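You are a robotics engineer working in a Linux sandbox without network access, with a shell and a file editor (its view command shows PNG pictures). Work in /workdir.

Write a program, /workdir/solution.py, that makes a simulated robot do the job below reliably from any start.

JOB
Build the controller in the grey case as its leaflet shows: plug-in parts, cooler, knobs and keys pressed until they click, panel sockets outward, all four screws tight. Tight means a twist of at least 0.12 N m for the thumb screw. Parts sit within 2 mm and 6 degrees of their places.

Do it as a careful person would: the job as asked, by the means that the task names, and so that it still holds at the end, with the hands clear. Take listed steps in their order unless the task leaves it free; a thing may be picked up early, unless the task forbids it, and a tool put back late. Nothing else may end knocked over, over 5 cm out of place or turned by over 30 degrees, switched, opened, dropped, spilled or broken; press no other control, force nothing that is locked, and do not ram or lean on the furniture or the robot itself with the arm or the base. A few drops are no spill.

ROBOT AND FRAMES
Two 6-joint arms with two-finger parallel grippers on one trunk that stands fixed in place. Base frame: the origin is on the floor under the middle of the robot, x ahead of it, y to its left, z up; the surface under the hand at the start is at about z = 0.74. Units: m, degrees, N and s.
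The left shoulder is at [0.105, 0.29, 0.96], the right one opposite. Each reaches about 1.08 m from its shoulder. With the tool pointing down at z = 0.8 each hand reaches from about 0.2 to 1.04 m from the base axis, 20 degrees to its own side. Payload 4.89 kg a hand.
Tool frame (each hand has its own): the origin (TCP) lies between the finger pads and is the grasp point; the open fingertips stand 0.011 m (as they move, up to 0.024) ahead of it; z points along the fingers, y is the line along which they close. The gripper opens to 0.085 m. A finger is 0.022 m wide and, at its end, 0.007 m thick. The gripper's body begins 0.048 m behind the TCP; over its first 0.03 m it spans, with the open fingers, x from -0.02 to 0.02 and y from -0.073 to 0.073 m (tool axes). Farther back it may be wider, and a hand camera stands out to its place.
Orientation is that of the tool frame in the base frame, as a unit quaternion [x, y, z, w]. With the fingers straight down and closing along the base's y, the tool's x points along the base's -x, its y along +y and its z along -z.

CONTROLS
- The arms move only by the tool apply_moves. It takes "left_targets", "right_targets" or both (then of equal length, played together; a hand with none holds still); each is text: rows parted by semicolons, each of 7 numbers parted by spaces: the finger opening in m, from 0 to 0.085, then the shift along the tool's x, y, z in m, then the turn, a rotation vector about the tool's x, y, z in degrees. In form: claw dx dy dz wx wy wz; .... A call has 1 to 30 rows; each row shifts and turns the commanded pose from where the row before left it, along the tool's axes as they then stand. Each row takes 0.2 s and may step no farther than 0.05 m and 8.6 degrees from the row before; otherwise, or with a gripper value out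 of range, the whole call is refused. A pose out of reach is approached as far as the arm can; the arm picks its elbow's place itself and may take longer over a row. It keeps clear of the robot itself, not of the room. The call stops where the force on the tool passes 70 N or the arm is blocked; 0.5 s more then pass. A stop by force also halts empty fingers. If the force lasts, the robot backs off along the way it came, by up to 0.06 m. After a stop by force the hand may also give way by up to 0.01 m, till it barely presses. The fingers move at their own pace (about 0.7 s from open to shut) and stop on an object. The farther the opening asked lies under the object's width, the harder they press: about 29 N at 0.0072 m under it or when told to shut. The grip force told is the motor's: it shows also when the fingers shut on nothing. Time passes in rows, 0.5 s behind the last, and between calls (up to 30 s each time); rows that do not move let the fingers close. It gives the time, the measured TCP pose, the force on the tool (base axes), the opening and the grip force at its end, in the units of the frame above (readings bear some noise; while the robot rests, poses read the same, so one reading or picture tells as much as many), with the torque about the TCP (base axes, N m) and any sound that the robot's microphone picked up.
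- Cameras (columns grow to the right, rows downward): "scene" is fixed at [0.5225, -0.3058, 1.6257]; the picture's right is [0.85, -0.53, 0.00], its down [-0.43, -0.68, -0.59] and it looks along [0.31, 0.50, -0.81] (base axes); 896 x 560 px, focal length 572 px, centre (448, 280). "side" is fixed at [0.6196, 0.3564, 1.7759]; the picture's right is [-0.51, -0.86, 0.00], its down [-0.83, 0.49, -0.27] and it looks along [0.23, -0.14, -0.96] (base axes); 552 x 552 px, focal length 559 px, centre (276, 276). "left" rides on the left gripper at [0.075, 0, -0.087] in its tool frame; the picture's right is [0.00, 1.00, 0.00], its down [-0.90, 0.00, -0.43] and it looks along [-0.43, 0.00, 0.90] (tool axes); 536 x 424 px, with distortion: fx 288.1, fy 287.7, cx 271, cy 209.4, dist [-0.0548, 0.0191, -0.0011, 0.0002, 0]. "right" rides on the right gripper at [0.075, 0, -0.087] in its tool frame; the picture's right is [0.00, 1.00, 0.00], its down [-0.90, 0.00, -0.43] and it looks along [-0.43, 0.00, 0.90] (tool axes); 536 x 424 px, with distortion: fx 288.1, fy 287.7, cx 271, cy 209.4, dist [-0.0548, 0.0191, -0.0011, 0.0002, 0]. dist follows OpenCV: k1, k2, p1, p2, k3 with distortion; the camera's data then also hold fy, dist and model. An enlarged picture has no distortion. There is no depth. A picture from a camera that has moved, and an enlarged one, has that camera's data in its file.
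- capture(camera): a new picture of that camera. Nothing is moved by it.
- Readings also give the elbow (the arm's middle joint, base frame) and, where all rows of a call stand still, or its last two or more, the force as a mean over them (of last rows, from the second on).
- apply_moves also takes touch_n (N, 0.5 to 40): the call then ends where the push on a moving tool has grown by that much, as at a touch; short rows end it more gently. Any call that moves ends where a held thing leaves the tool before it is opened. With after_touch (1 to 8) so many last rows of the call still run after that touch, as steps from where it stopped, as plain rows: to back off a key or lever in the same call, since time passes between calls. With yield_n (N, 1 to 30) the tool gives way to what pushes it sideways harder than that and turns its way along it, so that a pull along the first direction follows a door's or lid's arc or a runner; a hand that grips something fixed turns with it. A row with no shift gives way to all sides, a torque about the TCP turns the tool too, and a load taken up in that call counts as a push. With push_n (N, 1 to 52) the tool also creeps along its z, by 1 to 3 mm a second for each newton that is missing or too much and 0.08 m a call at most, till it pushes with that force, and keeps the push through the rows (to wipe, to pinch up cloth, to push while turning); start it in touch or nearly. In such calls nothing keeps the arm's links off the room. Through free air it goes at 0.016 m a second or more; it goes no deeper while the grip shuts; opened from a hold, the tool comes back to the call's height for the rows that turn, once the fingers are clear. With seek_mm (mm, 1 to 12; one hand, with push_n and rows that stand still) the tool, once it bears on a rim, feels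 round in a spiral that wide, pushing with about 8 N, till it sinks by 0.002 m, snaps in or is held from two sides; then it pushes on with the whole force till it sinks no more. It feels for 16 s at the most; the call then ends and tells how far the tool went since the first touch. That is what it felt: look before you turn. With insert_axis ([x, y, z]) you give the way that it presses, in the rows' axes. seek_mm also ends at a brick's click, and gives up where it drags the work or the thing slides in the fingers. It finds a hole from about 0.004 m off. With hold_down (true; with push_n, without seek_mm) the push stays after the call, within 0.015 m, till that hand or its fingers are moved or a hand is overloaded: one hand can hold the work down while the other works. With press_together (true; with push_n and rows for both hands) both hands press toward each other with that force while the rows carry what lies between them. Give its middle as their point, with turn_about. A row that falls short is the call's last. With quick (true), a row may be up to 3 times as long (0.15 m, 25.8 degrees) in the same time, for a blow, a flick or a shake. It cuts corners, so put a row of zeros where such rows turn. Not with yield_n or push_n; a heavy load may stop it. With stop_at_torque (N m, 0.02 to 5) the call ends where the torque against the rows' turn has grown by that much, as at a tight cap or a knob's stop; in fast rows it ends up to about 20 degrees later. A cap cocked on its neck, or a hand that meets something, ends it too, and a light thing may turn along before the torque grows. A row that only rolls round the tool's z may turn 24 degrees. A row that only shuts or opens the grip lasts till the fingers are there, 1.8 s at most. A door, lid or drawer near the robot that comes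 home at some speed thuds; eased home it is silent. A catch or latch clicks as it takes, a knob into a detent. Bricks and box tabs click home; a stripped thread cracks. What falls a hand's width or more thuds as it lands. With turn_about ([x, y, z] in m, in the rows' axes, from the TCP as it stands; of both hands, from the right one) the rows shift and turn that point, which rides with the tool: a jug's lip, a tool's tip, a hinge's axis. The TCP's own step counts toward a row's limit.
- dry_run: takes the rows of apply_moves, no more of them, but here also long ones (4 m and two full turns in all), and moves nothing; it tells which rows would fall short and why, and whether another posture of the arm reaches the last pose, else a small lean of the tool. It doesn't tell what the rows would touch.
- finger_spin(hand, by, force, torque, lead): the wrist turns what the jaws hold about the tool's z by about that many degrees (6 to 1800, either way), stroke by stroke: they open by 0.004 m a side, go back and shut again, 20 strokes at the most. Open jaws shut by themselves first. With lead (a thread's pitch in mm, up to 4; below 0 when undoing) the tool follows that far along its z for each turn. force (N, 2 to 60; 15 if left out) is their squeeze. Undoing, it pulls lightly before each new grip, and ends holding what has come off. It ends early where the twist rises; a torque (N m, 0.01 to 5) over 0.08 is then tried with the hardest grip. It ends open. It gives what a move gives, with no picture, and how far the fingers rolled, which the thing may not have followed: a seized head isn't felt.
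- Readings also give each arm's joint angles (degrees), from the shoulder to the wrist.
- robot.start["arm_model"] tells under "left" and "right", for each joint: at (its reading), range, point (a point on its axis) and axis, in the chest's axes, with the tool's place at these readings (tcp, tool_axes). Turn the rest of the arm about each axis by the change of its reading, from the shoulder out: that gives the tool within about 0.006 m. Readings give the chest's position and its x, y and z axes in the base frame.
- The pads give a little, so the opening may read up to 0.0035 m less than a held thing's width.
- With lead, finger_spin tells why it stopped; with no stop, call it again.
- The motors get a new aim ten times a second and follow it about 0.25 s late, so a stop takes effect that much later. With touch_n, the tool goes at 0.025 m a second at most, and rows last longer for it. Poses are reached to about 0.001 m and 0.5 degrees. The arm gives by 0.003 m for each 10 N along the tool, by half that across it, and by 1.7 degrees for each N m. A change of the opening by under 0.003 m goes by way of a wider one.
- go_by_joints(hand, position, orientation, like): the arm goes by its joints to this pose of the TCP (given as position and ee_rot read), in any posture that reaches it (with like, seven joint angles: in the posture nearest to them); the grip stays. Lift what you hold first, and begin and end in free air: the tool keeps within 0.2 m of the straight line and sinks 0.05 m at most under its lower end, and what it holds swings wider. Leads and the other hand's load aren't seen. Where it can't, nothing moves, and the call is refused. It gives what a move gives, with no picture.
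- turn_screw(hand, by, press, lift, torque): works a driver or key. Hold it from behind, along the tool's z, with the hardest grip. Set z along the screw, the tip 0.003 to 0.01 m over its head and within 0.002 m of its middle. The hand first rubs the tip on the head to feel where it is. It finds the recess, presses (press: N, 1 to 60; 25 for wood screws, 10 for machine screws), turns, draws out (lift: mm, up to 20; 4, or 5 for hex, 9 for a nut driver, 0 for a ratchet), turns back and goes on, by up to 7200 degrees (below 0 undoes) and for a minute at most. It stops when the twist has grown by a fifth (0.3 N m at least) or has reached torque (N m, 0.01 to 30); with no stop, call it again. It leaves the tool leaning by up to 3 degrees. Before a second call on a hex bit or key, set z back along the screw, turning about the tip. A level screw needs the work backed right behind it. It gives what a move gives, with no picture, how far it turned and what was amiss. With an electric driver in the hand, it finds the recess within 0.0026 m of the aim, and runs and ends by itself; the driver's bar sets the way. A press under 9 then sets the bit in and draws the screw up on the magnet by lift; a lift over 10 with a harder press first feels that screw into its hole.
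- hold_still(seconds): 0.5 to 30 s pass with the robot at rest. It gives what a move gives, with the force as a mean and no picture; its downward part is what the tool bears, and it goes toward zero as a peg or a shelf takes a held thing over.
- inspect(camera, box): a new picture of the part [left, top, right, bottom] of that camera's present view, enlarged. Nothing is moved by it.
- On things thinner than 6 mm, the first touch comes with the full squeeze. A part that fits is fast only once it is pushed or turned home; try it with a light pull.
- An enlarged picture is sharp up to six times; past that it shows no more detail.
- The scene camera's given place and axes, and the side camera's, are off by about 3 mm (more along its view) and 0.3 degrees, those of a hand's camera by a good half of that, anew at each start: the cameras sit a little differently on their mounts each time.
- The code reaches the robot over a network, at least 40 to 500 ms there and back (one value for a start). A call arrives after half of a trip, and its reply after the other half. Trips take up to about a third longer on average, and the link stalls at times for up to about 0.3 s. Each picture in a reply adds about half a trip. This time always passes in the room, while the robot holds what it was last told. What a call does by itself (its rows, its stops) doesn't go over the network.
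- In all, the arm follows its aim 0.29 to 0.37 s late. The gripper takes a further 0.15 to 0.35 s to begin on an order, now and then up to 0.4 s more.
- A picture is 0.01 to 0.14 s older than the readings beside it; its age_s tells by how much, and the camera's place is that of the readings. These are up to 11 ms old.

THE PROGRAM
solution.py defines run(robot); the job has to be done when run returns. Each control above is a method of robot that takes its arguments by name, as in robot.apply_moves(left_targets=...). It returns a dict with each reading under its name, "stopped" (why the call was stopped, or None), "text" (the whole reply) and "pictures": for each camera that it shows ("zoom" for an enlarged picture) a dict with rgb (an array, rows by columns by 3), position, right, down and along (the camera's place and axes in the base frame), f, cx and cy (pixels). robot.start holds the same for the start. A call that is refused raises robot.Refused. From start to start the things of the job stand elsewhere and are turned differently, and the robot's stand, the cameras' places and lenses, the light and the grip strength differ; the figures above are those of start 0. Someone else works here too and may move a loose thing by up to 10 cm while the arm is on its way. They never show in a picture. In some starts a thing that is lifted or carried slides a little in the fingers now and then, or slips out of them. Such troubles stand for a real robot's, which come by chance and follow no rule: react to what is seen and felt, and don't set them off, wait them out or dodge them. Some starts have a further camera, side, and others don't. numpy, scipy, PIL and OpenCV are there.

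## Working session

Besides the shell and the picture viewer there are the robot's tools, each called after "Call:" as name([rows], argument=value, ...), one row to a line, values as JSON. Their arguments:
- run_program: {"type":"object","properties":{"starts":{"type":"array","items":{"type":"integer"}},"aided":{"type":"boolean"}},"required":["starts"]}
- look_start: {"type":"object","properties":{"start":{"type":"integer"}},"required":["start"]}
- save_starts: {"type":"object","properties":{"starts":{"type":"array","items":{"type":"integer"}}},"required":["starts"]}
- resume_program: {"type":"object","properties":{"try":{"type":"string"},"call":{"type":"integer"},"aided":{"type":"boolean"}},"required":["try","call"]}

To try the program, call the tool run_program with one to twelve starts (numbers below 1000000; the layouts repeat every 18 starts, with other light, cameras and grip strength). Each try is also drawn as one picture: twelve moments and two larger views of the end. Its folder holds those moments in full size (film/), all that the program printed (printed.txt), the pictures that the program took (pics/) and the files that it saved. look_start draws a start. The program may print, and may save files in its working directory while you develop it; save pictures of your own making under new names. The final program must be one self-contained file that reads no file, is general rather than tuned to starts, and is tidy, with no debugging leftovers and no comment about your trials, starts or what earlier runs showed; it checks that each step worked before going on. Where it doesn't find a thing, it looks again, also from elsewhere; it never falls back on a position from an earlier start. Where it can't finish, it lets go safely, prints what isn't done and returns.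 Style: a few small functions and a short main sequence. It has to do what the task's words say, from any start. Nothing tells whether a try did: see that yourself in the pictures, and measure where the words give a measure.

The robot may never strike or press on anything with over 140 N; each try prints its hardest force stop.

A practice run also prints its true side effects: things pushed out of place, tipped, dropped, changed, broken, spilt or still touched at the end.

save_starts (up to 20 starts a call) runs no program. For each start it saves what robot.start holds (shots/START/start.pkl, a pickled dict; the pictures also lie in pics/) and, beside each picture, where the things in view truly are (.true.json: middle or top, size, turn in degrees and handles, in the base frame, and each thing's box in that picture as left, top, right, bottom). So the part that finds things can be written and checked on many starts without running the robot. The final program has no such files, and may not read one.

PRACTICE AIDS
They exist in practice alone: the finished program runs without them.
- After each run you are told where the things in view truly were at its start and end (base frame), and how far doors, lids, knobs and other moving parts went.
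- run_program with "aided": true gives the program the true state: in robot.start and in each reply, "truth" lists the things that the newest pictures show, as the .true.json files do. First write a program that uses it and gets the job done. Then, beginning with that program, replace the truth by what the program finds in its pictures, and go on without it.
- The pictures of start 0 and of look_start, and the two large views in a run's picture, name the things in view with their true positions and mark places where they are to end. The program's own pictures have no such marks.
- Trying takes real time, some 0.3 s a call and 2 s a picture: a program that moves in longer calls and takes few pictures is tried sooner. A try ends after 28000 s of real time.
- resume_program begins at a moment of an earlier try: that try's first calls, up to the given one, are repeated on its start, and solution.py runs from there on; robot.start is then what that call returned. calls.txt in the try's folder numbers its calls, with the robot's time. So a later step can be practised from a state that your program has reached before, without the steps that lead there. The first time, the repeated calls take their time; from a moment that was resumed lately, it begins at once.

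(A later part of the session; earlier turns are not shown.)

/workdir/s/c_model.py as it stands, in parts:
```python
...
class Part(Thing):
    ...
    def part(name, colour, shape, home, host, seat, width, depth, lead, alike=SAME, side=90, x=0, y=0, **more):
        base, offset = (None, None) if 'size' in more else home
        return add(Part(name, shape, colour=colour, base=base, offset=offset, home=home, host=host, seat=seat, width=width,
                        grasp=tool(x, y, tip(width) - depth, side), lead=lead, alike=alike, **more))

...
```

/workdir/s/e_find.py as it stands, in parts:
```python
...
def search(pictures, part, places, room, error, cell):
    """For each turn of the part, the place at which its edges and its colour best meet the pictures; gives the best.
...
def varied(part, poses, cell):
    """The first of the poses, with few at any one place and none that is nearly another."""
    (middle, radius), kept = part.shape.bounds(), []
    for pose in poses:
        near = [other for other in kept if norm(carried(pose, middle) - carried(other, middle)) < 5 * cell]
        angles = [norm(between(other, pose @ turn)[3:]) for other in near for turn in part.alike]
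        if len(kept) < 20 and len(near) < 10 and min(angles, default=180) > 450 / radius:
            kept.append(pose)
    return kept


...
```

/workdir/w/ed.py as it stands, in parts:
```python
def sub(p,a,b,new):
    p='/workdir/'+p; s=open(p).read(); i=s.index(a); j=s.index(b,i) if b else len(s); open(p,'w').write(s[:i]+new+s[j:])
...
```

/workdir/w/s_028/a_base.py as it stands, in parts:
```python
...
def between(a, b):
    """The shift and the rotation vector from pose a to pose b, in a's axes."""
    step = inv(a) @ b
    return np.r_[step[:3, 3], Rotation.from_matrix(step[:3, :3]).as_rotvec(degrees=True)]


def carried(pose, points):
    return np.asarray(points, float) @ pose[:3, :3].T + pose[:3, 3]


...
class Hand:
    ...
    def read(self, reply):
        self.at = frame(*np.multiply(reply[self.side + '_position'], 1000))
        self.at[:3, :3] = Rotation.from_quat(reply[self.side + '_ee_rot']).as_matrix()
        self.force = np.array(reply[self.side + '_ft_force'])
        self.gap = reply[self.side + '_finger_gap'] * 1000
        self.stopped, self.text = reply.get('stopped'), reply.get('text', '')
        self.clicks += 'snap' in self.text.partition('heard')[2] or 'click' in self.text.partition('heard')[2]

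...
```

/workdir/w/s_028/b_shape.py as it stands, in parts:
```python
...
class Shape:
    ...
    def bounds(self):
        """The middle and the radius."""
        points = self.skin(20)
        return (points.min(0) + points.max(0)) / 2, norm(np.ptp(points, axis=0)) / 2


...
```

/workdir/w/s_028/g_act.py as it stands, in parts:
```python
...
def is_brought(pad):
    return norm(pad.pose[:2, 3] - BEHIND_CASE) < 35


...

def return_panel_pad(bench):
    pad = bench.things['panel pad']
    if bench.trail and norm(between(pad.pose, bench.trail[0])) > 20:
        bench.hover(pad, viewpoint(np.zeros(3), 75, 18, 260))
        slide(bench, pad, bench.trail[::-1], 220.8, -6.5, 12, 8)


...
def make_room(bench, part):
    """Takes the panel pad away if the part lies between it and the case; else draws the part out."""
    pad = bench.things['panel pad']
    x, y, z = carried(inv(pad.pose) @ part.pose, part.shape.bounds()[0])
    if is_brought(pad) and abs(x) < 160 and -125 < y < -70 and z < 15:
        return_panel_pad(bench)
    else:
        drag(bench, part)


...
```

```bash
cd /workdir && cat > /tmp/e.py <<'E'
exec(open('/workdir/w/ed.py').read())
sub('s/e_find.py',"        angles = [norm","    return kept",'''        angles = (norm(between(other, pose @ turn)[3:]) for other in near for turn in part.alike)
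        if len(kept) < 20 and len(near) < 10 and all(angle > 450 / radius for angle in angles):
            kept.append(pose)
''')
sub('s/g_act.py','''    """Takes the panel pad away if''',"        return_panel_pad(bench)",'''    """Takes the panel pad away if the part lies in front of it or behind it; else draws the part out."""
    pad = bench.things['panel pad']
    x, y, z = carried(inv(pad.pose) @ part.pose, part.shape.bounds()[0])
    if is_brought(pad) and abs(x) < 160 and 70 < abs(y) < 130 and z < 15:
''')
E
python3 /tmp/e.py && ./mk.sh w/t14.py; grep -n "stopped\|Stopped\|force" runs/028_start68/log.txt | grep -v "touch" | cut -c1-330 | head -20; w/ev2 028_start68 | cut -c1-170
```

```text
715:[397 782s]    . apply_ 14  [712.3 140.5 869.8] f [-0.3  0.3 -2.3] g 0.0/32 stopped in row 13 (left hand): the held thing left the tool; the commanded pose is now the measured one
0 PLAN battery blue panel screw 1 left knob
83 DROP battery 10 11
101 SIGHT battery 0.86 424 691 134 762 66 backup battery 0.6 66
103 plan 678 130 769 0.4 29 64 -0.99 839 282 770 1.0 -0.5
110 TROUBLE the fingers met something by the battery
128 SIGHT battery 0.89 425 691 134 762 66 backup battery 0.5 66
130 plan 678 130 769 0.4 29 64 -0.99 635 525 770 1.0 -0.5
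134 TROUBLE the fingers met something by the battery
152 SIGHT battery 0.85 427 691 134 763 66 backup battery 0.5 66
154 plan 678 130 769 0.41 29 63 -0.99 635 525 770 1.0 -0.5
160 TROUBLE the fingers met something by the battery
178 SIGHT battery 0.89 428 691 134 763 66 backup battery 0.3 66
180 plan 678 130 769 0.4 29 63 -0.99 635 525 770 1.0 -0.5
191 == put_down battery
225 SIGHT battery 0.86 361 632 524 755 1 backup battery 0.5 0
227 plan 633 524 770 1.0 29 677 -1.0 866 388 777 1.0 -1.0
397 TROUBLE the part has slipped out of the fingers
415 SIGHT fan 0.41 266 685 98.84 771 7 backup battery 46.9 2
(none x1) 437 SIGHT fan 0.84 504 810 250 759 90 case fan 1.1 0
439 plan 810 250 779 1.0 40 611 -1.0 920 388 782 1.0 -1.0
487 TROUBLE the fingers did not get the part as they should
(none x2) 527 SIGHT cooler 0.86 1253 905 455 763 0 processor cooler 0.9 0
529 plan 905 455 774 1.0 22 684 -1.0 809 474 774 1.0 -1.0
565 == slide panel pad
639 DROP blue panel 6 10
657 SIGHT blue panel 0.4 268 625 187 757 133 controller case 60.0 0
(none x2) 690 SIGHT blue panel 0.76 1395 694 191 793 159 input panel 3.6 20
692 plan 689 187 773 -0.93 2 59 -0.93 None
704 == hand_over blue panel
722 SIGHT blue panel 0.81 1104 753 70.78 966 178 input panel 1.2 179
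734 SIGHT blue panel 0.87 1062 751 73.29 954 12 input panel 0.9 12
824 DROP screw 1 2 6
(none x2) 864 SIGHT screw 1 0.75 344 888 345 747 90 thumb screw 1.3 90
866 plan 885 354 747 -0.0 15 56 -1.0 826 -30. 747 0.0 -1.0
874 == put_down screw 1
903 SIGHT screw 1 0.75 359 835 -30.82 747 90 thumb screw 1.3 90
905 plan 825 -30.86 747 0.0 15 63 -1.0 625 96. 807 1.0 -0.0
912 == put_down screw 1
1020 SIGHT screw 1 0.81 249 624 91.09 797 3 thumb screw 0.9 0
1022 plan 624 91.56 807 1.0 16 692 -1.0 834 243 765 1.0 -1.0
1074 DROP left knob 2 9
(none x2) 1114 SIGHT left knob 0.87 290 778 134 749 87 output panel 59.5 0
1116 plan 770 131 749 0.05 19 61 -0.88 832 -37. 749 0.0 -0.91
1123 == put_down left knob
1149 SIGHT left knob 0.85 417 836 -30.8 749 88 case fan 197 0
1151 plan 832 -38.18 749 0.04 19 63 -0.89 646 238 813 1.0 -0.5
1159 == put_down left knob
1195 SIGHT left knob 0.91 422 646 237 802 0 plug-in relay 45.5 2
1197 plan 646 237 811 1.0 21 688 -1.0 835 105 770 1.0 -1.0
1222 == slide panel pad
1231 real 2539
```

```bash
cd /workdir && python3 - <<'E'
import re
for l in open('runs/028_start68/log.txt'):
    m=re.search(r' f \[(.*?)\]',l)
    if m:
        f=[float(x) for x in m.group(1).split()]
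        if max(map(abs,f))>38 or re.search(r'\d\d(\.\d)? N',l) and 'spin' not in l and 'push' not in l: print(l[:420].rstrip())
E
tail -5 runs/028_start68/printed.txt; ls runs/028_start68 | grep -v "^fit\|^state\|^loc"
```

```text
[928 1988s]    . apply_ 11 {'touch_n': 4} [624.3  76.8 805. ] f [ 0.7  0.7 -0.6] g 15.4/40 stops so far: 1, the hardest at 70 N stopped in row 9 (left hand): the force on the tool passed its limit at 70 N (the readings are from after the stop); the commanded pose is now the measured one
[929 1989s]    . apply_ 1  [625.   75.2 813.3] f [-0.5  0.  -0.2] g 15.4/40 stops so far: 1, the hardest at 70 N
[930 1990s]    . apply_ 1  [624.9  75.4 812.3] f [ 0.4 -0.6 -0.2] g 15.4/40 stops so far: 1, the hardest at 70 N
[931 1991s]    . apply_ 1  [625.   75.4 813.2] f [-0.1  0.4 -0.8] g 15.4/40 stops so far: 1, the hardest at 70 N
[932 1992s]    . apply_ 1  [625.9  75.  812. ] f [ 0.5 -0.8 -0.9] g 15.4/39 stops so far: 1, the hardest at 70 N
[933 1993s]    . apply_ 1  [626.   75.  814.4] f [ 0.3  0.  -0.7] g 15.4/40 stops so far: 1, the hardest at 70 N
[934 1994s]    . apply_ 1  [625.6  75.2 812.6] f [ 0.5 -0.3  0.2] g 15.4/40 stops so far: 1, the hardest at 70 N
[935 1996s]    . apply_ 10 {'touch_n': 4} [625.4  75.4 807.7] f [1.2 0.4 1.2] g 15.4/40 stops so far: 1, the hardest at 70 N stopped in row 6 (left hand): the force on the tool changed by as much as was asked; the commanded pose now lies on the row's line, as far along as the tool got
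[936 1997s]    . apply_ 1  [623.2  74.8 813.6] f [ 0.3 -0.1 -0.6] g 15.4/40 stops so far: 1, the hardest at 70 N
[937 1998s]    . apply_ 1  [623.2  75.  812.2] f [ 0.2  0.3 -0.3] g 15.4/39 stops so far: 1, the hardest at 70 N
[938 1999s]    . apply_ 1  [623.4  76.  813.7] f [-1.2  0.5 -0.3] g 15.4/40 stops so far: 1, the hardest at 70 N
[939 2000s]    . apply_ 1  [623.5  75.8 812.2] f [-0.4 -0.4 -0.5] g 15.4/40 stops so far: 1, the hardest at 70 N
[940 2002s]    . apply_ 1  [624.4  75.6 814.7] f [ 0.4  0.3 -0.9] g 15.4/40 stops so far: 1, the hardest at 70 N
[941 2002s]    . apply_ 1  [623.5  75.8 812.6] f [-1.3 -0.1  0.2] g 15.4/40 stops so far: 1, the hardest at 70 N
[942 2004s]    . apply_ 1  [624.7  75.6 813.5] f [ 0.3 -0.4 -0.4] g 15.4/40 stops so far: 1, the hardest at 70 N
[943 2005s]    . apply_ 1  [623.1  76.2 812.1] f [ 0.3 -0.3 -0.6] g 15.4/40 stops so far: 1, the hardest at 70 N
[944 2006s]    . apply_ 1  [623.4  75.9 813. ] f [-0.4  0.2  0.2] g 15.4/40 stops so far: 1, the hardest at 70 N
[945 2007s]    . apply_ 1  [624.1  75.7 812. ] f [ 0.3 -0.4 -0.6] g 15.4/39 stops so far: 1, the hardest at 70 N
[946 2008s]    . apply_ 1  [623.3  75.8 814.1] f [-0.5  0.5  0.1] g 15.4/39 stops so far: 1, the hardest at 70 N
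[947 2009s]    . apply_ 1  [624.2  75.8 811.9] f [0.8 0.3 0.2] g 15.4/40 stops so far: 1, the hardest at 70 N
[948 2010s]    . apply_ 1  [624.   75.4 813.6] f [ 0.  -0.4  0.3] g 15.4/40 stops so far: 1, the hardest at 70 N
[949 2012s]    . apply_ 11 {'touch_n': 4} [622.9  75.1 807.7] f [0.4 0.  0.9] g 15.4/40 stops so far: 1, the hardest at 70 N stopped in row 7 (left hand): the force on the tool changed by as much as was asked; the commanded pose now lies on the row's line, as far along as the tool got
[950 2013s]    . apply_ 1  [625.9  75.1 814.2] f [0.4 0.  0.7] g 15.4/40 stops so far: 1, the hardest at 70 N
[951 2014s]    . apply_ 1  [625.8  74.8 811.6] f [-0.2 -0.9  0. ] g 15.4/40 stops so far: 1, the hardest at 70 N
[952 2017s]    . apply_ 10 {'touch_n': 4} [625.9  74.8 807.7] f [0.5 0.  1.4] g 15.4/39 stops so far: 1, the hardest at 70 N stopped in row 7 (left hand): the force on the tool changed by as much as was asked; the commanded pose now lies on the row's line, as far along as the tool got
[953 2018s]    . apply_ 1  [623.8  76.2 813.7] f [-0.8  0.  -0.4] g 15.4/40 stops so far: 1, the hardest at 70 N
[954 2020s]    . apply_ 11 {'touch_n': 4} [624.   76.2 803. ] f [ 0.4 -0.2  0.9] g 15.4/40 stops so far: 1, the hardest at 70 N stopped in row 10 (left hand): the force on the tool changed by as much as was asked; the commanded pose now lies on the row's line, as far along as the tool got
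[955 2022s]    . apply_ 1  [624.2  74.  814.1] f [-0.1 -0.6 -0.3] g 15.4/40 stops so far: 1, the hardest at 70 N
[956 2023s]    . apply_ 1  [624.5  75.2 811.8] f [-0.3 -0.5 -0.4] g 15.4/40 stops so far: 1, the hardest at 70 N
[957 2024s]    . apply_ 1  [622.8  74.4 813.9] f [-0.2 -0.1 -0.6] g 15.4/40 stops so far: 1, the hardest at 70 N
[958 2025s]    . apply_ 1  [624.4  74.9 812.8] f [-0.5  0.3 -1. ] g 15.4/40 stops so far: 1, the hardest at 70 N
[959 2026s]    . apply_ 1  [624.1  73.8 813.9] f [ 1.   0.7 -0.7] g 15.4/40 stops so far: 1, the hardest at 70 N
[960 2027s]    . apply_ 1  [624.4  75.  812. ] f [-0.3 -0.9  0. ] g 15.4/40 stops so far: 1, the hardest at 70 N
[961 2028s]    . apply_ 1  [623.8  73.9 814.5] f [ 0.6 -0.2 -0.7] g 15.4/39 stops so far: 1, the hardest at 70 N
[962 2029s]    . apply_ 1  [623.4  75.1 812.4] f [0.  0.1 0. ] g 15.4/40 stops so far: 1, the hardest at 70 N
[963 2030s]    . apply_ 1  [623.1  74.9 813.3] f [-0.5 -0.3  0.4] g 15.4/40 stops so far: 1, the hardest at 70 N
[964 2031s]    . apply_ 1  [623.2  74.7 812. ] f [-0.8 -0.7  1. ] g 15.4/40 stops so far: 1, the hardest at 70 N
[965 2032s]    . apply_ 1  [623.9  74.4 814.2] f [ 0.9  0.8 -0.7] g 15.4/40 stops so far: 1, the hardest at 70 N
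[966 2035s]    . apply_ 11 {'touch_n': 4} [623.6  74.1 803. ] f [ 0.6 -1.  -0.6] g 15.4/40 stops so far: 1, the hardest at 70 N stopped in row 9 (left hand): the force on the tool changed by as much as was asked; the commanded pose now lies on the row's line, as far along as the tool got
[967 2036s]    . apply_ 1  [625.5  75.7 814.7] f [-0.1  0.6  0.5] g 15.4/40 stops so far: 1, the hardest at 70 N
[968 2037s]    . apply_ 1  [625.9  77.  813.5] f [ 0.7  0.4 -0.2] g 15.4/40 stops so far: 1, the hardest at 70 N
[969 2038s]    . apply_ 1  [625.6  75.7 813.5] f [-0.5 -0.6  0.7] g 15.4/40 stops so far: 1, the hardest at 70 N
[970 2039s]    . apply_ 1  [625.3  76.3 812.3] f [0. 0. 0.] g 15.4/40 stops so far: 1, the hardest at 70 N
[971 2041s]    . apply_ 10 {'touch_n': 4} [625.6  76.7 808.1] f [ 0.4 -0.6  0.3] g 15.4/39 stops so far: 1, the hardest at 70 N stopped in row 6 (left hand): the force on the tool changed by as much as was asked; the commanded pose now lies on the row's line, as far along as the tool got
[972 2042s]    . apply_ 1  [623.9  72.8 813.5] f [0.1 0.4 0.4] g 15.4/40 stops so far: 1, the hardest at 70 N
[973 2043s]    . apply_ 1  [623.8  72.6 812.5] f [-0.7  0.2  0.5] g 15.4/40 stops so far: 1, the hardest at 70 N
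[974 2044s]    . apply_ 1  [624.   73.6 813.7] f [-0.5 -1.3 -0.3] g 15.4/40 stops so far: 1, the hardest at 70 N
[975 2045s]    . apply_ 1  [624.3  74.9 812.6] f [-0.2 -0.6  0.1] g 15.4/40 stops so far: 1, the hardest at 70 N
[976 2046s]    . apply_ 1  [624.2  74.5 813.5] f [-0.3 -0.4 -0.5] g 15.4/40 stops so far: 1, the hardest at 70 N
[977 2048s]    . apply_ 1  [625.   73.3 812.3] f [ 0.   0.8 -0.9] g 15.4/40 stops so far: 1, the hardest at 70 N
[978 2049s]    . apply_ 1  [625.   73.4 813.5] f [-0.2 -0.1 -0.3] g 15.4/40 stops so far: 1, the hardest at 70 N
[979 2050s]    . apply_ 1  [625.   73.4 812.3] f [ 0.1 -0.3 -0.6] g 15.4/40 stops so far: 1, the hardest at 70 N
[980 2051s]    . apply_ 1  [625.4  74.5 813.4] f [ 0.3 -0.5 -0.4] g 15.4/39 stops so far: 1, the hardest at 70 N
[981 2052s]    . apply_ 1  [624.8  73.4 812.3] f [-0.3  0.5 -0.4] g 15.4/40 stops so far: 1, the hardest at 70 N
[982 2054s]    . apply_ 10 {'touch_n': 4} [624.3  73.1 806.1] f [ 0.2 -0.5  0.2] g 15.4/40 stops so far: 1, the hardest at 70 N stopped in row 8 (left hand): the force on the tool changed by as much as was asked; the commanded pose now lies on the row's line, as far along as the tool got
[983 2055s]    . apply_ 1  [625.   77.7 812. ] f [-0.3  0.7  0.7] g 15.4/40 stops so far: 1, the hardest at 70 N
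[984 2056s]    . apply_ 1  [625.3  78.  811. ] f [ 0.5 -0.3 -1.7] g 15.4/40 stops so far: 1, the hardest at 70 N
[985 2058s]    . apply_ 1  [625.4  78.  812. ] f [ 0.   0.5 -0.8] g 15.4/40 stops so far: 1, the hardest at 70 N
[986 2059s]    . apply_ 1  [625.3  77.1 812.1] f [-0.1  0.9  0.4] g 15.4/39 stops so far: 1, the hardest at 70 N
[987 2060s]    . apply_ 1  [625.3  77.9 814.4] f [-0.2 -0.3 -0.3] g 15.4/40 stops so far: 1, the hardest at 70 N
[988 2061s]    . apply_ 1  [623.9  77.3 811.9] f [ 0.3  0.4 -1.5] g 15.4/40 stops so far: 1, the hardest at 70 N
[989 2062s]    . apply_ 1  [625.1  77.1 814.1] f [-0.2  0.1  0.8] g 15.4/39 stops so far: 1, the hardest at 70 N
[990 2063s]    . apply_ 1  [624.9  77.1 813.2] f [ 0.1  0.6 -0.1] g 15.4/40 stops so far: 1, the hardest at 70 N
[991 2065s]    . apply_ 10 {'touch_n': 4} [624.1  77.2 808.1] f [-0.3 -0.7  0.9] g 15.4/40 stops so far: 1, the hardest at 70 N stopped in row 6 (left hand): the force on the tool changed by as much as was asked; the commanded pose now lies on the row's line, as far along as the tool got
[992 2066s]    . apply_ 1  [626.1  75.3 814. ] f [-0.2  0.3 -0.1] g 15.4/40 stops so far: 1, the hardest at 70 N
[993 2067s]    . apply_ 1  [626.2  75.3 812.5] f [-0.7  0.1  0.1] g 15.4/40 stops so far: 1, the hardest at 70 N
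[994 2069s]    . apply_ 10 {'touch_n': 4} [626.6  74.9 807.3] f [ 0.5 -0.2 -0.3] g 15.4/40 stops so far: 1, the hardest at 70 N stopped in row 6 (left hand): the force on the tool changed by as much as was asked; the commanded pose now lies on the row's line, as far along as the tool got
[995 2070s]    . apply_ 1  [623.4  75.8 813.2] f [ 0.3 -0.4 -1.4] g 15.4/40 stops so far: 1, the hardest at 70 N
[996 2071s]    . apply_ 1  [622.5  76.  812.2] f [ 0.7 -0.6  0.3] g 15.4/39 stops so far: 1, the hardest at 70 N
[997 2072s]    . apply_ 1  [623.5  75.9 814.1] f [ 0.5  0.1 -0.1] g 15.4/39 stops so far: 1, the hardest at 70 N
[998 2073s]    . apply_ 1  [622.7  75.6 812.1] f [-0.1 -0.3 -0.7] g 15.4/40 stops so far: 1, the hardest at 70 N
[999 2075s]    . apply_ 10 {'touch_n': 4} [622.6  76.  808.2] f [0.7 0.6 0. ] g 15.4/40 stops so far: 1, the hardest at 70 N stopped in row 6 (left hand): the force on the tool changed by as much as was asked; the commanded pose now lies on the row's line, as far along as the tool got
[1000 2076s]    . apply_ 1  [625.   75.  813.4] f [-0.2  0.2 -0.5] g 15.4/40 stops so far: 1, the hardest at 70 N
[1001 2077s]    . apply_ 1  [624.6  75.3 812.3] f [ 0.2  0.1 -0.5] g 15.4/39 stops so far: 1, the hardest at 70 N
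[1002 2080s]    . apply_ 10 {'touch_n': 4} [625.9  75.4 806.8] f [-0.2  0.1 -0.8] g 15.4/40 stops so far: 1, the hardest at 70 N stopped in row 7 (left hand): the force on the tool changed by as much as was asked; the commanded pose now lies on the row's line, as far along as the tool got
[1003 2081s]    . apply_ 1  [625.9  75.3 806.8] f [-0.3  0.   0.3] g 22.4/0 stops so far: 1, the hardest at 70 N
[1004 2083s]    . apply_ 4  [624.8  75.7 851.6] f [ 0.3 -0.5 -0.1] g 22.4/0 stops so far: 1, the hardest at 70 N
[1005 2087s]    . apply_ 15  [ 788.9  124.3 1130.5] f [-0.3 -0.5 -0.9] g 85.3/0 stops so far: 1, the hardest at 70 N
[1006 2088s]    . apply_ 2  [ 788.9  124.2 1130.3] f [-0.4  0.  -0.2] g 85.3/0 stops so far: 1, the hardest at 70 N
[1008 2092s]    . apply_ 11  [ 789.5  426.1 1127.2] f [ 0.7 -0.5 -0.1] g 85.3/0 stops so far: 1, the hardest at 70 N
[1009 2093s]    . apply_ 2  [ 789.6  425.9 1127.3] f [-0.3  0.2  0.2] g 85.3/0 stops so far: 1, the hardest at 70 N
[1011 2100s]    . apply_ 14  [621.4  76.3 922.5] f [0.3 0.  0.5] g 85.3/0 stops so far: 1, the hardest at 70 N
[1013 2103s]    . apply_ 8  [644.4 141.  915.7] f [ 0.1  0.4 -0.3] g 85.3/0 stops so far: 1, the hardest at 70 N
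[1015 2107s]    . apply_ 16  [571.2 108.2 913.2] f [ 0.7  0.3 -0.9] g 85.3/0 stops so far: 1, the hardest at 70 N
[1017 2112s]    . apply_ 16  [621.9  47.6 915.6] f [ 0.5 -0.7 -0.3] g 85.3/0 stops so far: 1, the hardest at 70 N
[1019 2115s]    . apply_ 11  [638.8  85.4 925.1] f [-0.1  1.5  0.2] g 85.3/0 stops so far: 1, the hardest at 70 N
[1021 2127s]    . apply_ 21  [683.6 232.1 926.8] f [-0.3  0.  -0.3] g 85.3/0 stops so far: 1, the hardest at 70 N
[1023 2131s]    . apply_ 7  [622.7  92.5 877.1] f [ 0.6 -0.9  0.6] g 22.7/0 stops so far: 1, the hardest at 70 N
[1024 2132s]    . apply_ 1  [623.5  93.3 847.5] f [ 0.7 -0.6  0.6] g 22.7/0 stops so far: 1, the hardest at 70 N
[1025 2133s]    . apply_ 1  [623.5  93.4 847.5] f [ 0.  -0.4 -0.1] g 22.7/0 stops so far: 1, the hardest at 70 N
[1026 2134s]    . apply_ 1  [623.5  93.3 846.8] f [ 0.7  0.5 -0.1] g 22.7/0 stops so far: 1, the hardest at 70 N
[1027 2135s]    . apply_ 1  [623.3  93.4 847.6] f [-1.3 -0.9  0.1] g 22.7/0 stops so far: 1, the hardest at 70 N
[1028 2136s]    . apply_ 1  [623.5  93.3 846.6] f [ 0.1  0.  -0.5] g 22.7/0 stops so far: 1, the hardest at 70 N
[1029 2138s]    . apply_ 1  [624.3  93.  848.8] f [0.1 0.3 0.3] g 22.7/0 stops so far: 1, the hardest at 70 N
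[1030 2140s]    . apply_ 10 {'touch_n': 4} [624.7  93.  822.5] f [-0.4 -0.2  1.2] g 22.7/0 stops so far: 1, the hardest at 70 N
[1031 2142s]    . apply_ 1  [624.8  93.2 822.5] f [0.3 1.9 0.5] g 16.1/40 stops so far: 1, the hardest at 70 N
[1033 2144s]    . apply_ 3  [624.3  92.  838.4] f [ 0.8 -0.5 -0.5] g 16.1/40 stops so far: 1, the hardest at 70 N
[1034 2147s]    . apply_ 9  [741.2 277.6 879.9] f [ 0.5  0.5 -0.6] g 16.1/40 stops so far: 1, the hardest at 70 N
[1037 2150s]    . apply_ 5  [741.  277.5 831.8] f [ 0.5 -0.2 -0.2] g 16.1/40 stops so far: 1, the hardest at 70 N
[1038 2151s]    . apply_ 1  [741.  277.4 831.8] f [-1.  -0.8  0.6] g 16.1/40 stops so far: 1, the hardest at 70 N
[1039 2152s]    . apply_ 1  [741.1 278.3 830.5] f [ 0.9  0.6 -0.1] g 16.1/40 stops so far: 1, the hardest at 70 N
[1040 2153s]    . apply_ 1  [741.2 278.4 831.4] f [ 0.8 -0.1 -0.4] g 16.1/40 stops so far: 1, the hardest at 70 N
[1041 2154s]    . apply_ 1  [741.2 278.4 830.3] f [ 0.8  0.7 -1.2] g 16.1/40 stops so far: 1, the hardest at 70 N
[1042 2155s]    . apply_ 1  [742.1 277.9 831.5] f [ 0.3 -0.1 -0.5] g 16.1/39 stops so far: 1, the hardest at 70 N
[1043 2156s]    . apply_ 1  [741.1 278.3 830.2] f [-0.1  0.4 -0.3] g 16.1/40 stops so far: 1, the hardest at 70 N
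[1044 2157s]    . apply_ 1  [741.2 278.3 831.6] f [-0.9  0.6 -0.8] g 16.1/40 stops so far: 1, the hardest at 70 N
[1045 2158s]    . apply_ 1  [741.7 276.9 830.1] f [-0.3  0.3 -0.4] g 16.1/40 stops so far: 1, the hardest at 70 N
[1046 2159s]    . apply_ 1  [741.5 276.7 831.6] f [ 0.1 -0.3  0.7] g 16.1/40 stops so far: 1, the hardest at 70 N
[1047 2160s]    . apply_ 1  [741.7 276.9 830.4] f [0.  0.3 0.2] g 16.1/40 stops so far: 1, the hardest at 70 N
[1048 2161s]    . apply_ 1  [740.9 277.8 832.3] f [-0.2  0.6  0.4] g 16.1/40 stops so far: 1, the hardest at 70 N
[1049 2162s]    . apply_ 1  [741.8 277.7 831.2] f [-0.5 -0.3 -0.1] g 16.1/40 stops so far: 1, the hardest at 70 N
[1053 2221s]    . finger 1 {'hand': 'left', 'by': 720, 'torque': 0.18, 'lead': 0.7} [741.8 277.7 821.2] f [0.4 0.2 1. ] g 24.3/0 stops so far: 1, the hardest at 70 N fingers rolled: 720.0 strokes: 6
[1054 2222s]    . apply_ 1  [741.8 277.7 821.2] f [-0.8 -0.9 -0.3] g 24.3/0 stops so far: 1, the hardest at 70 N
[1055 2224s]    . apply_ 3  [740.8 277.4 871.5] f [-0.1 -1.  -0.6] g 24.3/0 stops so far: 1, the hardest at 70 N
< truncated 62 characters >.3 -0.3] g 85.1/0 stops so far: 1, the hardest at 70 N
[1057 2229s]    . apply_ 2  [ 791.8  423.1 1130.4] f [0.1 0.  0.2] g 85.1/0 stops so far: 1, the hardest at 70 N
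[1059 2232s]    . apply_ 11  [ 790.6  122.4 1128.1] f [ 0.5  0.2 -0.9] g 85.1/0 stops so far: 1, the hardest at 70 N
[1060 2234s]    . apply_ 2  [ 790.6  122.5 1128. ] f [ 0.  -0.1  0.9] g 85.1/0 stops so far: 1, the hardest at 70 N
[1062 2238s]    . apply_ 10  [834.4 103.7 839.4] f [ 0.   0.2 -0.6] g 27.9/0 stops so far: 1, the hardest at 70 N
[1065 2240s]    . apply_ 1  [834.9 104.4 809.1] f [0.  0.  0.1] g 27.9/0 stops so far: 1, the hardest at 70 N
[1066 2241s]    . apply_ 1  [835.  104.3 808.2] f [ 1.4 -0.1 -0.1] g 27.9/0 stops so far: 1, the hardest at 70 N
[1067 2242s]    . apply_ 1  [834.  104.6 806.3] f [ 0.1 -0.1  0. ] g 27.9/0 stops so far: 1, the hardest at 70 N
[1068 2243s]    . apply_ 1  [835.3 105.5 807.3] f [-0.5 -0.2  0. ] g 27.9/0 stops so far: 1, the hardest at 70 N
[1069 2245s]    . apply_ 2 {'touch_n': 4} [834.4 106.5 783.5] f [0.4 0.1 0.2] g 27.9/0 stops so far: 1, the hardest at 70 N
[1070 2247s]    . apply_ 1  [834.8 106.2 784.5] f [ 0.9 -0.2  2.7] g 20.0/40 stops so far: 1, the hardest at 70 N
[1072 2249s]    . apply_ 3  [834.9 106.  798.2] f [-0.1 -0.8 -0.2] g 20.0/40 stops so far: 1, the hardest at 70 N
[1073 2250s]    . apply_ 2  [835.4 106.1 875.2] f [-0.1 -0.5 -0.2] g 20.0/40 stops so far: 1, the hardest at 70 N
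[1074 2252s]    . apply_ 5  [739.6 172.1 879.8] f [ 0.4 -0.1 -0.5] g 34.8/0 heard: thud stops so far: 1, the hardest at 70 N
[1075 2253s]    . apply_ 2  [739.5 172.2 879.9] f [ 0.3  0.  -0.4] g 34.8/0 R [ 399.8 -500.1 1049.8] [-0.8  0.8  0.2] stops so far: 1, the hardest at 70 N
[1076 2254s]    . apply_ 2  [739.5 172.2 900.4] f [ 0.3 -0.6 -0.1] g 34.8/0 stops so far: 1, the hardest at 70 N
[1077 2258s]    . apply_ 9  [ 788.4  124.4 1129.8] f [ 0.9  0.6 -0.2] g 85.2/0 stops so far: 1, the hardest at 70 N
[1078 2259s]    . apply_ 2  [ 788.4  124.5 1129.7] f [ 0.5 -0.7  0.3] g 85.2/0 stops so far: 1, the hardest at 70 N
[1080 2262s]    . apply_ 11  [ 792.1  426.9 1130.6] f [ 1.   0.  -0.1] g 85.2/0 stops so far: 1, the hardest at 70 N
[1081 2264s]    . apply_ 2  [ 792.1  426.7 1130.6] f [ 0.3 -0.9 -0.3] g 85.2/0 stops so far: 1, the hardest at 70 N
[1083 2270s]    . apply_ 12  [738.7 152.7 926.4] f [ 0.3 -0.2  0. ] g 85.2/0 stops so far: 1, the hardest at 70 N
[1085 2273s]    . apply_ 8  [751.5 221.7 918.1] f [ 1.1  0.4 -0.8] g 85.2/0 stops so far: 1, the hardest at 70 N
[1087 2278s]    . apply_ 16  [685.1 176.6 914.8] f [ 0.   0.1 -0.6] g 85.2/0 stops so far: 1, the hardest at 70 N
[1089 2282s]    . apply_ 16  [745.6 122.9 916.7] f [0.4 0.  0.7] g 85.2/0 stops so far: 1, the hardest at 70 N
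[1091 2286s]    . apply_ 11  [755.7 163.9 925.1] f [ 0.   0.3 -0.3] g 85.2/0 stops so far: 1, the hardest at 70 N
[1093 2299s]    . apply_ 30  [825.9  99.8 888.9] f [-0.3  0.5 -0.7] g 85.2/0 stops so far: 1, the hardest at 70 N
[1094 2301s]    . apply_ 5  [833.9  93.2 886.2] f [ 0.   0.8 -1.1] g 85.2/0 stops so far: 1, the hardest at 70 N
[1096 2304s]    . apply_ 8  [852.8 159.1 877.4] f [0.1 0.5 0.1] g 85.2/0 stops so far: 1, the hardest at 70 N
[1098 2308s]    . apply_ 16  [781.5 118.5 874.9] f [-0.3 -0.5  1. ] g 85.2/0 stops so far: 1, the hardest at 70 N
[1100 2313s]    . apply_ 16  [839.1  61.5 876.9] f [-0.3 -0.1 -0.1] g 85.2/0 stops so far: 1, the hardest at 70 N
[1102 2316s]    . apply_ 11  [852.  101.4 886.8] f [ 0.3 -0.5 -0.3] g 85.2/0 stops so far: 1, the hardest at 70 N
[1104 2328s]    . apply_ 30  [784.3 115.  876.4] f [ 0.   0.  -0.6] g 85.2/0 stops so far: 1, the hardest at 70 N
[1105 2330s]    . apply_ 5  [777.8 116.6 873.5] f [-0.1  0.   1.2] g 85.2/0 stops so far: 1, the hardest at 70 N
[1107 2333s]    . apply_ 8  [793.5 183.  864.1] f [-0.4  0.8 -0.4] g 85.2/0 stops so far: 1, the hardest at 70 N
[1109 2338s]    . apply_ 16  [724.7 141.6 861.2] f [ 0.  -0.3 -0.3] g 85.2/0 stops so far: 1, the hardest at 70 N
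[1111 2342s]    . apply_ 16  [783.4  86.1 863.7] f [-0.2 -0.5  0.2] g 85.2/0 stops so far: 1, the hardest at 70 N
[1113 2345s]    . apply_ 11  [795.3 126.1 873.2] f [0.6 0.2 0.7] g 85.2/0 stops so far: 1, the hardest at 70 N
[1115 2357s]    . apply_ 22  [636.6 212.4 930.8] f [0.3 0.7 0.5] g 85.2/0 stops so far: 1, the hardest at 70 N
[1117 2370s]    . apply_ 9  [800.2 142.6 821.7] f [-0.9  0.5 -0.4] g 28.3/0 stops so far: 1, the hardest at 70 N
[1118 2371s]    . apply_ 1  [800.5 142.5 792.7] f [ 0.  -0.3  0.2] g 28.3/0 stops so far: 1, the hardest at 70 N
[1119 2372s]    . apply_ 1  [799.3 142.7 791.3] f [-0.3  0.7  0. ] g 28.3/0 stops so far: 1, the hardest at 70 N
[1120 2375s]    . apply_ 10 {'touch_n': 4} [789.8 138.9 769.7] f [-0.6  0.2 -0.3] g 28.3/0 stops so far: 1, the hardest at 70 N
[1121 2376s]    . apply_ 1  [789.9 139.  769.8] f [ 0.7 -0.1  0.2] g 19.0/40 stops so far: 1, the hardest at 70 N
[1123 2378s]    . apply_ 3  [790.1 138.9 784. ] f [ 0.1  1.  -0.2] g 19.0/40 stops so far: 1, the hardest at 70 N
[1124 2382s]    . apply_ 11  [842.7 -19.4 825.7] f [ 0.2 -0.2 -0.1] g 19.0/40 stops so far: 1, the hardest at 70 N
[1126 2383s]    . apply_ 3  [842.6 -19.6 786.7] f [ 0.5  0.7 -0.6] g 18.5/40 stops so far: 1, the hardest at 70 N
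[1127 2384s]    . apply_ 1  [842.9 -19.7 785.9] f [ 0.2 -0.5  0.3] g 18.5/40 stops so far: 1, the hardest at 70 N
[1128 2386s]    . apply_ 1  [843.1 -19.5 784.4] f [0.5 0.1 0.3] g 18.5/39 stops so far: 1, the hardest at 70 N
[1129 2387s]    . apply_ 1  [843.2 -18.6 785.8] f [ 0.6  0.  -0.3] g 18.5/39 stops so far: 1, the hardest at 70 N
[1130 2388s]    . apply_ 1  [842.3 -19.3 782.9] f [ 0.  -0.8 -0.8] g 18.5/40 stops so far: 1, the hardest at 70 N
[1131 2391s]    . apply_ 10 {'touch_n': 4} [842.9 -19.4 769.9] f [ 0.  -0.2  0.1] g 18.5/40 stops so far: 1, the hardest at 70 N
[1132 2392s]    . apply_ 1  [842.8 -19.4 769.9] f [ 0.1 -0.4 -0.5] g 27.6/0 stops so far: 1, the hardest at 70 N
[1133 2394s]    . apply_ 4  [841.9 -19.1 814.1] f [-0.2 -0.3 -0.2] g 27.6/0 stops so far: 1, the hardest at 70 N
[1134 2399s]    . apply_ 23  [ 789.7  124.7 1130. ] f [-0.1 -0.1  0.1] g 84.9/0 stops so far: 1, the hardest at 70 N
[1135 2400s]    . apply_ 2  [ 789.8  124.6 1129.9] f [-0.1  0.4 -0.7] g 84.9/0 stops so far: 1, the hardest at 70 N
[1137 2404s]    . apply_ 11  [ 789.2  425.3 1130.8] f [-0.5  0.9  0. ] g 84.9/0 stops so far: 1, the hardest at 70 N
[1138 2405s]    . apply_ 2  [ 789.3  425.1 1130.9] f [ 0.  -0.1  0. ] g 84.9/0 stops so far: 1, the hardest at 70 N
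[1140 2413s]    . apply_ 17  [816.1 -36.8 872.7] f [-0.8  0.8 -0.5] g 84.9/0 stops so far: 1, the hardest at 70 N
[1142 2416s]    . apply_ 8  [858.7  14.8 863.6] f [ 0.5  0.2 -0.3] g 84.9/0 stops so far: 1, the hardest at 70 N
[1144 2421s]    . apply_ 16  [783.1 -13.  860.5] f [ 0.3  0.6 -0.4] g 84.9/0 stops so far: 1, the hardest at 70 N
[1146 2425s]    . apply_ 16  [799.5 -58.1 864.4] f [ 1.  -0.7 -0.9] g 84.9/0 stops so far: 1, the hardest at 70 N
[1148 2429s]    . apply_ 11  [851.8 -41.4 873.7] f [-0.4  0.5 -0.8] g 84.9/0 stops so far: 1, the hardest at 70 N
[1150 2439s]    . apply_ 21  [635.6 210.7 930.1] f [0.5 0.1 0.3] g 84.9/0 stops so far: 1, the hardest at 70 N
[1152 2467s]    . apply_ 13  [827.9 -48.9 818.9] f [ 0.4 -0.2  0.1] g 28.6/0 stops so far: 1, the hardest at 70 N
[1153 2468s]    . apply_ 1  [825.6 -48.1 789.1] f [0.3 0.5 0.5] g 28.6/0 stops so far: 1, the hardest at 70 N
[1154 2470s]    . apply_ 1  [825.8 -47.9 787.7] f [-0.3  0.  -0.1] g 28.6/0 stops so far: 1, the hardest at 70 N
[1155 2471s]    . apply_ 1  [826.5 -48.4 786.5] f [ 0.2  0.8 -0.1] g 28.6/0 stops so far: 1, the hardest at 70 N
[1156 2473s]    . apply_ 9 {'touch_n': 4} [832.4 -38.8 766.3] f [-0.4 -0.2  0.3] g 28.6/0 stops so far: 1, the hardest at 70 N
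[1157 2475s]    . apply_ 1  [832.4 -38.8 766.5] f [ 0.  -0.4  0.8] g 19.4/40 stops so far: 1, the hardest at 70 N
[1159 2477s]    . apply_ 3  [832.6 -38.7 782. ] f [ 0.9  0.6 -1. ] g 19.4/40 stops so far: 1, the hardest at 70 N
[1160 2481s]    . apply_ 16  [653.3 252.1 872. ] f [ 0.1 -0.4 -0.3] g 19.4/40 stops so far: 1, the hardest at 70 N
[1162 2483s]    . apply_ 3  [655.1 253.3 832.7] f [ 0.1 -0.9 -0.3] g 19.4/40 stops so far: 1, the hardest at 70 N
[1163 2484s]    . apply_ 1  [654.8 252.9 831.5] f [-0.3  0.1  0.5] g 19.4/40 stops so far: 1, the hardest at 70 N
[1164 2485s]    . apply_ 1  [654.8 252.8 830.4] f [ 0.4 -0.4 -0.2] g 19.4/40 stops so far: 1, the hardest at 70 N
[1165 2486s]    . apply_ 1  [654.8 252.9 830.5] f [-0.6  0.6 -1.2] g 19.4/40 stops so far: 1, the hardest at 70 N
[1166 2487s]    . apply_ 1  [653.8 253.2 829.6] f [-0.3 -0.5  0.2] g 19.4/40 stops so far: 1, the hardest at 70 N
[1167 2488s]    . apply_ 1  [655.1 252.8 830.7] f [0.  0.2 0.2] g 19.4/40 stops so far: 1, the hardest at 70 N
[1168 2489s]    . apply_ 1  [655.  252.9 829.4] f [-0.3 -0.4  0. ] g 19.4/40 stops so far: 1, the hardest at 70 N
[1169 2490s]    . apply_ 1  [654.  253.  830.7] f [ 0.2 -0.4  0.6] g 19.4/40 stops so far: 1, the hardest at 70 N
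[1170 2491s]    . apply_ 1  [654.9 252.9 829.6] f [0.1 0.3 1.2] g 19.4/39 stops so far: 1, the hardest at 70 N
[1171 2492s]    . apply_ 1  [654.8 252.8 830.6] f [ 0.3  0.1 -0.4] g 19.4/39 stops so far: 1, the hardest at 70 N
[1172 2493s]    . apply_ 1  [655.  253.1 829.2] f [-0.1 -0.2  0.8] g 19.4/40 stops so far: 1, the hardest at 70 N
[1173 2494s]    . apply_ 1  [654.  253.2 831.7] f [ 0.7 -0.1  0.1] g 19.4/39 stops so far: 1, the hardest at 70 N
[1174 2496s]    . apply_ 1  [655.1 252.9 830.6] f [ 0.1  0.4 -0.3] g 19.4/39 stops so far: 1, the hardest at 70 N
[1175 2497s]    . apply_ 1  [655.  252.9 830.8] f [-1.1 -1.5  0. ] g 19.4/40 stops so far: 1, the hardest at 70 N
[1176 2498s]    . apply_ 1  [654.  253.1 829.6] f [-0.6  0.4  0.2] g 19.4/39 stops so far: 1, the hardest at 70 N
[1177 2501s]    . apply_ 10 {'touch_n': 4} [654.3 252.8 816.5] f [-0.2 -2.2  0.2] g 19.4/40 stops so far: 1, the hardest at 70 N
[1178 2502s]    . apply_ 1  [654.3 252.8 816.4] f [-0.3  0.2  0.1] g 27.5/0 stops so far: 1, the hardest at 70 N
[1179 2504s]    . apply_ 3  [654.5 252.8 862.1] f [-0.3 -0.8 -0.5] g 27.5/0 stops so far: 1, the hardest at 70 N
[1180 2509s]    . apply_ 23  [ 788.6  125.3 1130.4] f [-0.4  0.1  0.5] g 85.3/0 stops so far: 1, the hardest at 70 N
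[1181 2510s]    . apply_ 2  [ 788.7  125.4 1130.4] f [ 0.5 -0.4  0.4] g 85.3/0 stops so far: 1, the hardest at 70 N
[1183 2514s]    . apply_ 11  [ 788.5  426.6 1130.9] f [-0.4 -0.1 -0.1] g 85.3/0 stops so far: 1, the hardest at 70 N
[1184 2515s]    . apply_ 2  [ 788.5  426.5 1130.9] f [-0.8 -0.7  0. ] g 85.3/0 stops so far: 1, the hardest at 70 N
[1186 2523s]    . apply_ 12  [645.2 218.5 925.3] f [-0.4  0.4  0.2] g 85.3/0 stops so far: 1, the hardest at 70 N
[1188 2526s]    . apply_ 8  [653.5 288.  917.9] f [-0.4  0.8  0.4] g 85.3/0 stops so far: 1, the hardest at 70 N
[1190 2530s]    . apply_ 16  [589.4 237.6 913.8] f [-0.6 -0.8 -0.4] g 85.3/0 stops so far: 1, the hardest at 70 N
[1192 2534s]    . apply_ 16  [654.2 189.6 915.4] f [ 0.3 -0.4  0.2] g 85.3/0 stops so far: 1, the hardest at 70 N
[1194 2538s]    . apply_ 11  [662.3 230.6 925.2] f [-0.3  0.6  0.2] g 85.3/0 stops so far: 1, the hardest at 70 N
[1196 2551s]    . apply_ 23  [635.5 212.2 931.5] f [ 0.7  0.1 -0.1] g 85.3/0 stops so far: 1, the hardest at 70 N
[1198 2555s]    . apply_ 6  [646.4 238.3 880.1] f [-0.1 -0.9 -0.6] g 28.5/0 stops so far: 1, the hardest at 70 N
[1199 2556s]    . apply_ 1  [644.9 237.4 850.3] f [ 0.3 -0.1  0. ] g 28.5/0 stops so far: 1, the hardest at 70 N
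[1200 2557s]    . apply_ 1  [644.9 237.4 850.4] f [ 1.2  0.4 -0.4] g 28.5/0 stops so far: 1, the hardest at 70 N
[1201 2558s]    . apply_ 1  [644.8 237.3 848.3] f [-0.2  0.   0. ] g 28.5/0 stops so far: 1, the hardest at 70 N
[1202 2559s]    . apply_ 1  [644.8 237.8 849.1] f [-0.5  0.1  0. ] g 28.5/0 stops so far: 1, the hardest at 70 N
[1203 2560s]    . apply_ 1  [647.3 237.7 848.1] f [-0.3 -0.6  0.8] g 28.5/0 stops so far: 1, the hardest at 70 N
[1204 2561s]    . apply_ 1  [646.  238.1 849.2] f [-0.2 -0.3 -0.2] g 28.5/0 stops so far: 1, the hardest at 70 N
[1205 2564s]    . apply_ 10 {'touch_n': 4} [646.4 238.4 825.9] f [ 0.1 -0.6  0.6] g 28.5/0 stops so far: 1, the hardest at 70 N
[1206 2566s]    . apply_ 1  [646.3 238.3 826. ] f [ 1.  -0.8  0.2] g 19.8/40 stops so far: 1, the hardest at 70 N
[1208 2568s]    . apply_ 4  [646.2 238.5 841.4] f [0.  0.7 0.4] g 19.8/0 stops so far: 1, the hardest at 70 N
[1209 2572s]    . apply_ 13  [646.  238.3 887. ] f [ 0.1  0.2 -0.6] g 19.8/40 stops so far: 1, the hardest at 70 N
[1212 2574s]    . apply_ 5  [646.7 239.3 840.5] f [-0.3 -0.2 -0.6] g 19.8/40 stops so far: 1, the hardest at 70 N
[1213 2575s]    . apply_ 1  [645.6 239.7 840.6] f [-0.7  0.3 -0.2] g 19.8/40 stops so far: 1, the hardest at 70 N
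[1214 2576s]    . apply_ 1  [646.6 239.6 839.5] f [ 0.   0.6 -0.7] g 19.8/40 stops so far: 1, the hardest at 70 N
[1215 2578s]    . apply_ 1  [646.2 238.8 840.7] f [ 0.   0.2 -0.1] g 19.8/40 stops so far: 1, the hardest at 70 N
[1216 2579s]    . apply_ 1  [646.3 238.7 839.5] f [-0.2 -0.5 -0.2] g 19.8/39 stops so far: 1, the hardest at 70 N
[1219 2585s]    . apply_ 1  [646.4 238.5 825. ] f [-0.3  1.1  0.3] g 29.0/0 stops so far: 1, the hardest at 70 N
[1220 2587s]    . apply_ 3  [645.6 236.3 873.8] f [ 0.  -0.6 -0.1] g 29.0/0 stops so far: 1, the hardest at 70 N
[1221 2591s]    . apply_ 13  [795.8 175.2 880.9] f [-0.1 -0.1  0.1] g 29.0/0 stops so far: 1, the hardest at 70 N
[1223 2596s]    . apply_ 19  [866.5 277.8 869.3] f [-0.7 -0.3  0.1] g 0.0/29 R [869.4  34.7 869.6] [ 0.2 -0.2 -0.2] stops so far: 1, the hardest at 70 N
[1224 2600s]    . apply_ 7  [869.  277.  769.4] f [0.1 0.2 0.5] g 0.0/30 R [872.1  34.3 769.1] [-0.8  0.1  0.2] stops so far: 1, the hardest at 70 N
[1225 2601s]    . apply_ 1  [869.  271.2 771. ] f [-0.8 10.   1.3] g 0.0/30 R [871.8  38.8 769.3] [ -2.1 -12.6   0.6] stops so far: 1, the hardest at 70 N
[1226 2608s]    . apply_ 30  [872.3  62.9 770.9] f [-3.2 11.9  5.3] g 0.0/28 R [ 913.2 -165.8  769.2] [-1.4 -5.1  2.1] stops so far: 1, the hardest at 70 N
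[1227 2610s]    . apply_ 5  [898.   39.9 771. ] f [-4.4 13.   4.8] g 0.0/29 R [ 948.  -187.1  769.2] [-0.8 -7.   1.2] stops so far: 1, the hardest at 70 N
[1228 2611s]    . apply_ 1  [897.4  45.4 769.6] f [-1.3 -0.3  0.1] g 0.0/29 R [ 950.6 -192.7  768.7] [-0.7  0.1 -0.5] stops so far: 1, the hardest at 70 N
[1229 2612s]    . apply_ 4  [896.5  46.3 891.7] f [ 0.1  0.1 -0.3] g 0.0/29 R [ 949.6 -194.2  890.1] [ 0.1 -0.9  0. ] stops so far: 1, the hardest at 70 N
[1230 2617s]    . apply_ 17  [896.6  45.8 892.5] f [-0.1 -0.8 -0.6] g 0.0/29 R [ 400.6 -501.7 1049.5] [-0.8  0.2  0.3] stops so far: 1, the hardest at 70 N
[1231 2622s]    . apply_ 17  [ 597.9  479.9 1036.9] f [ 1.  -0.7  0.4] g 85.2/0 stops so far: 1, the hardest at 70 N
calls.txt
film
film.png
log.txt
pics
printed.txt
solution.py
```

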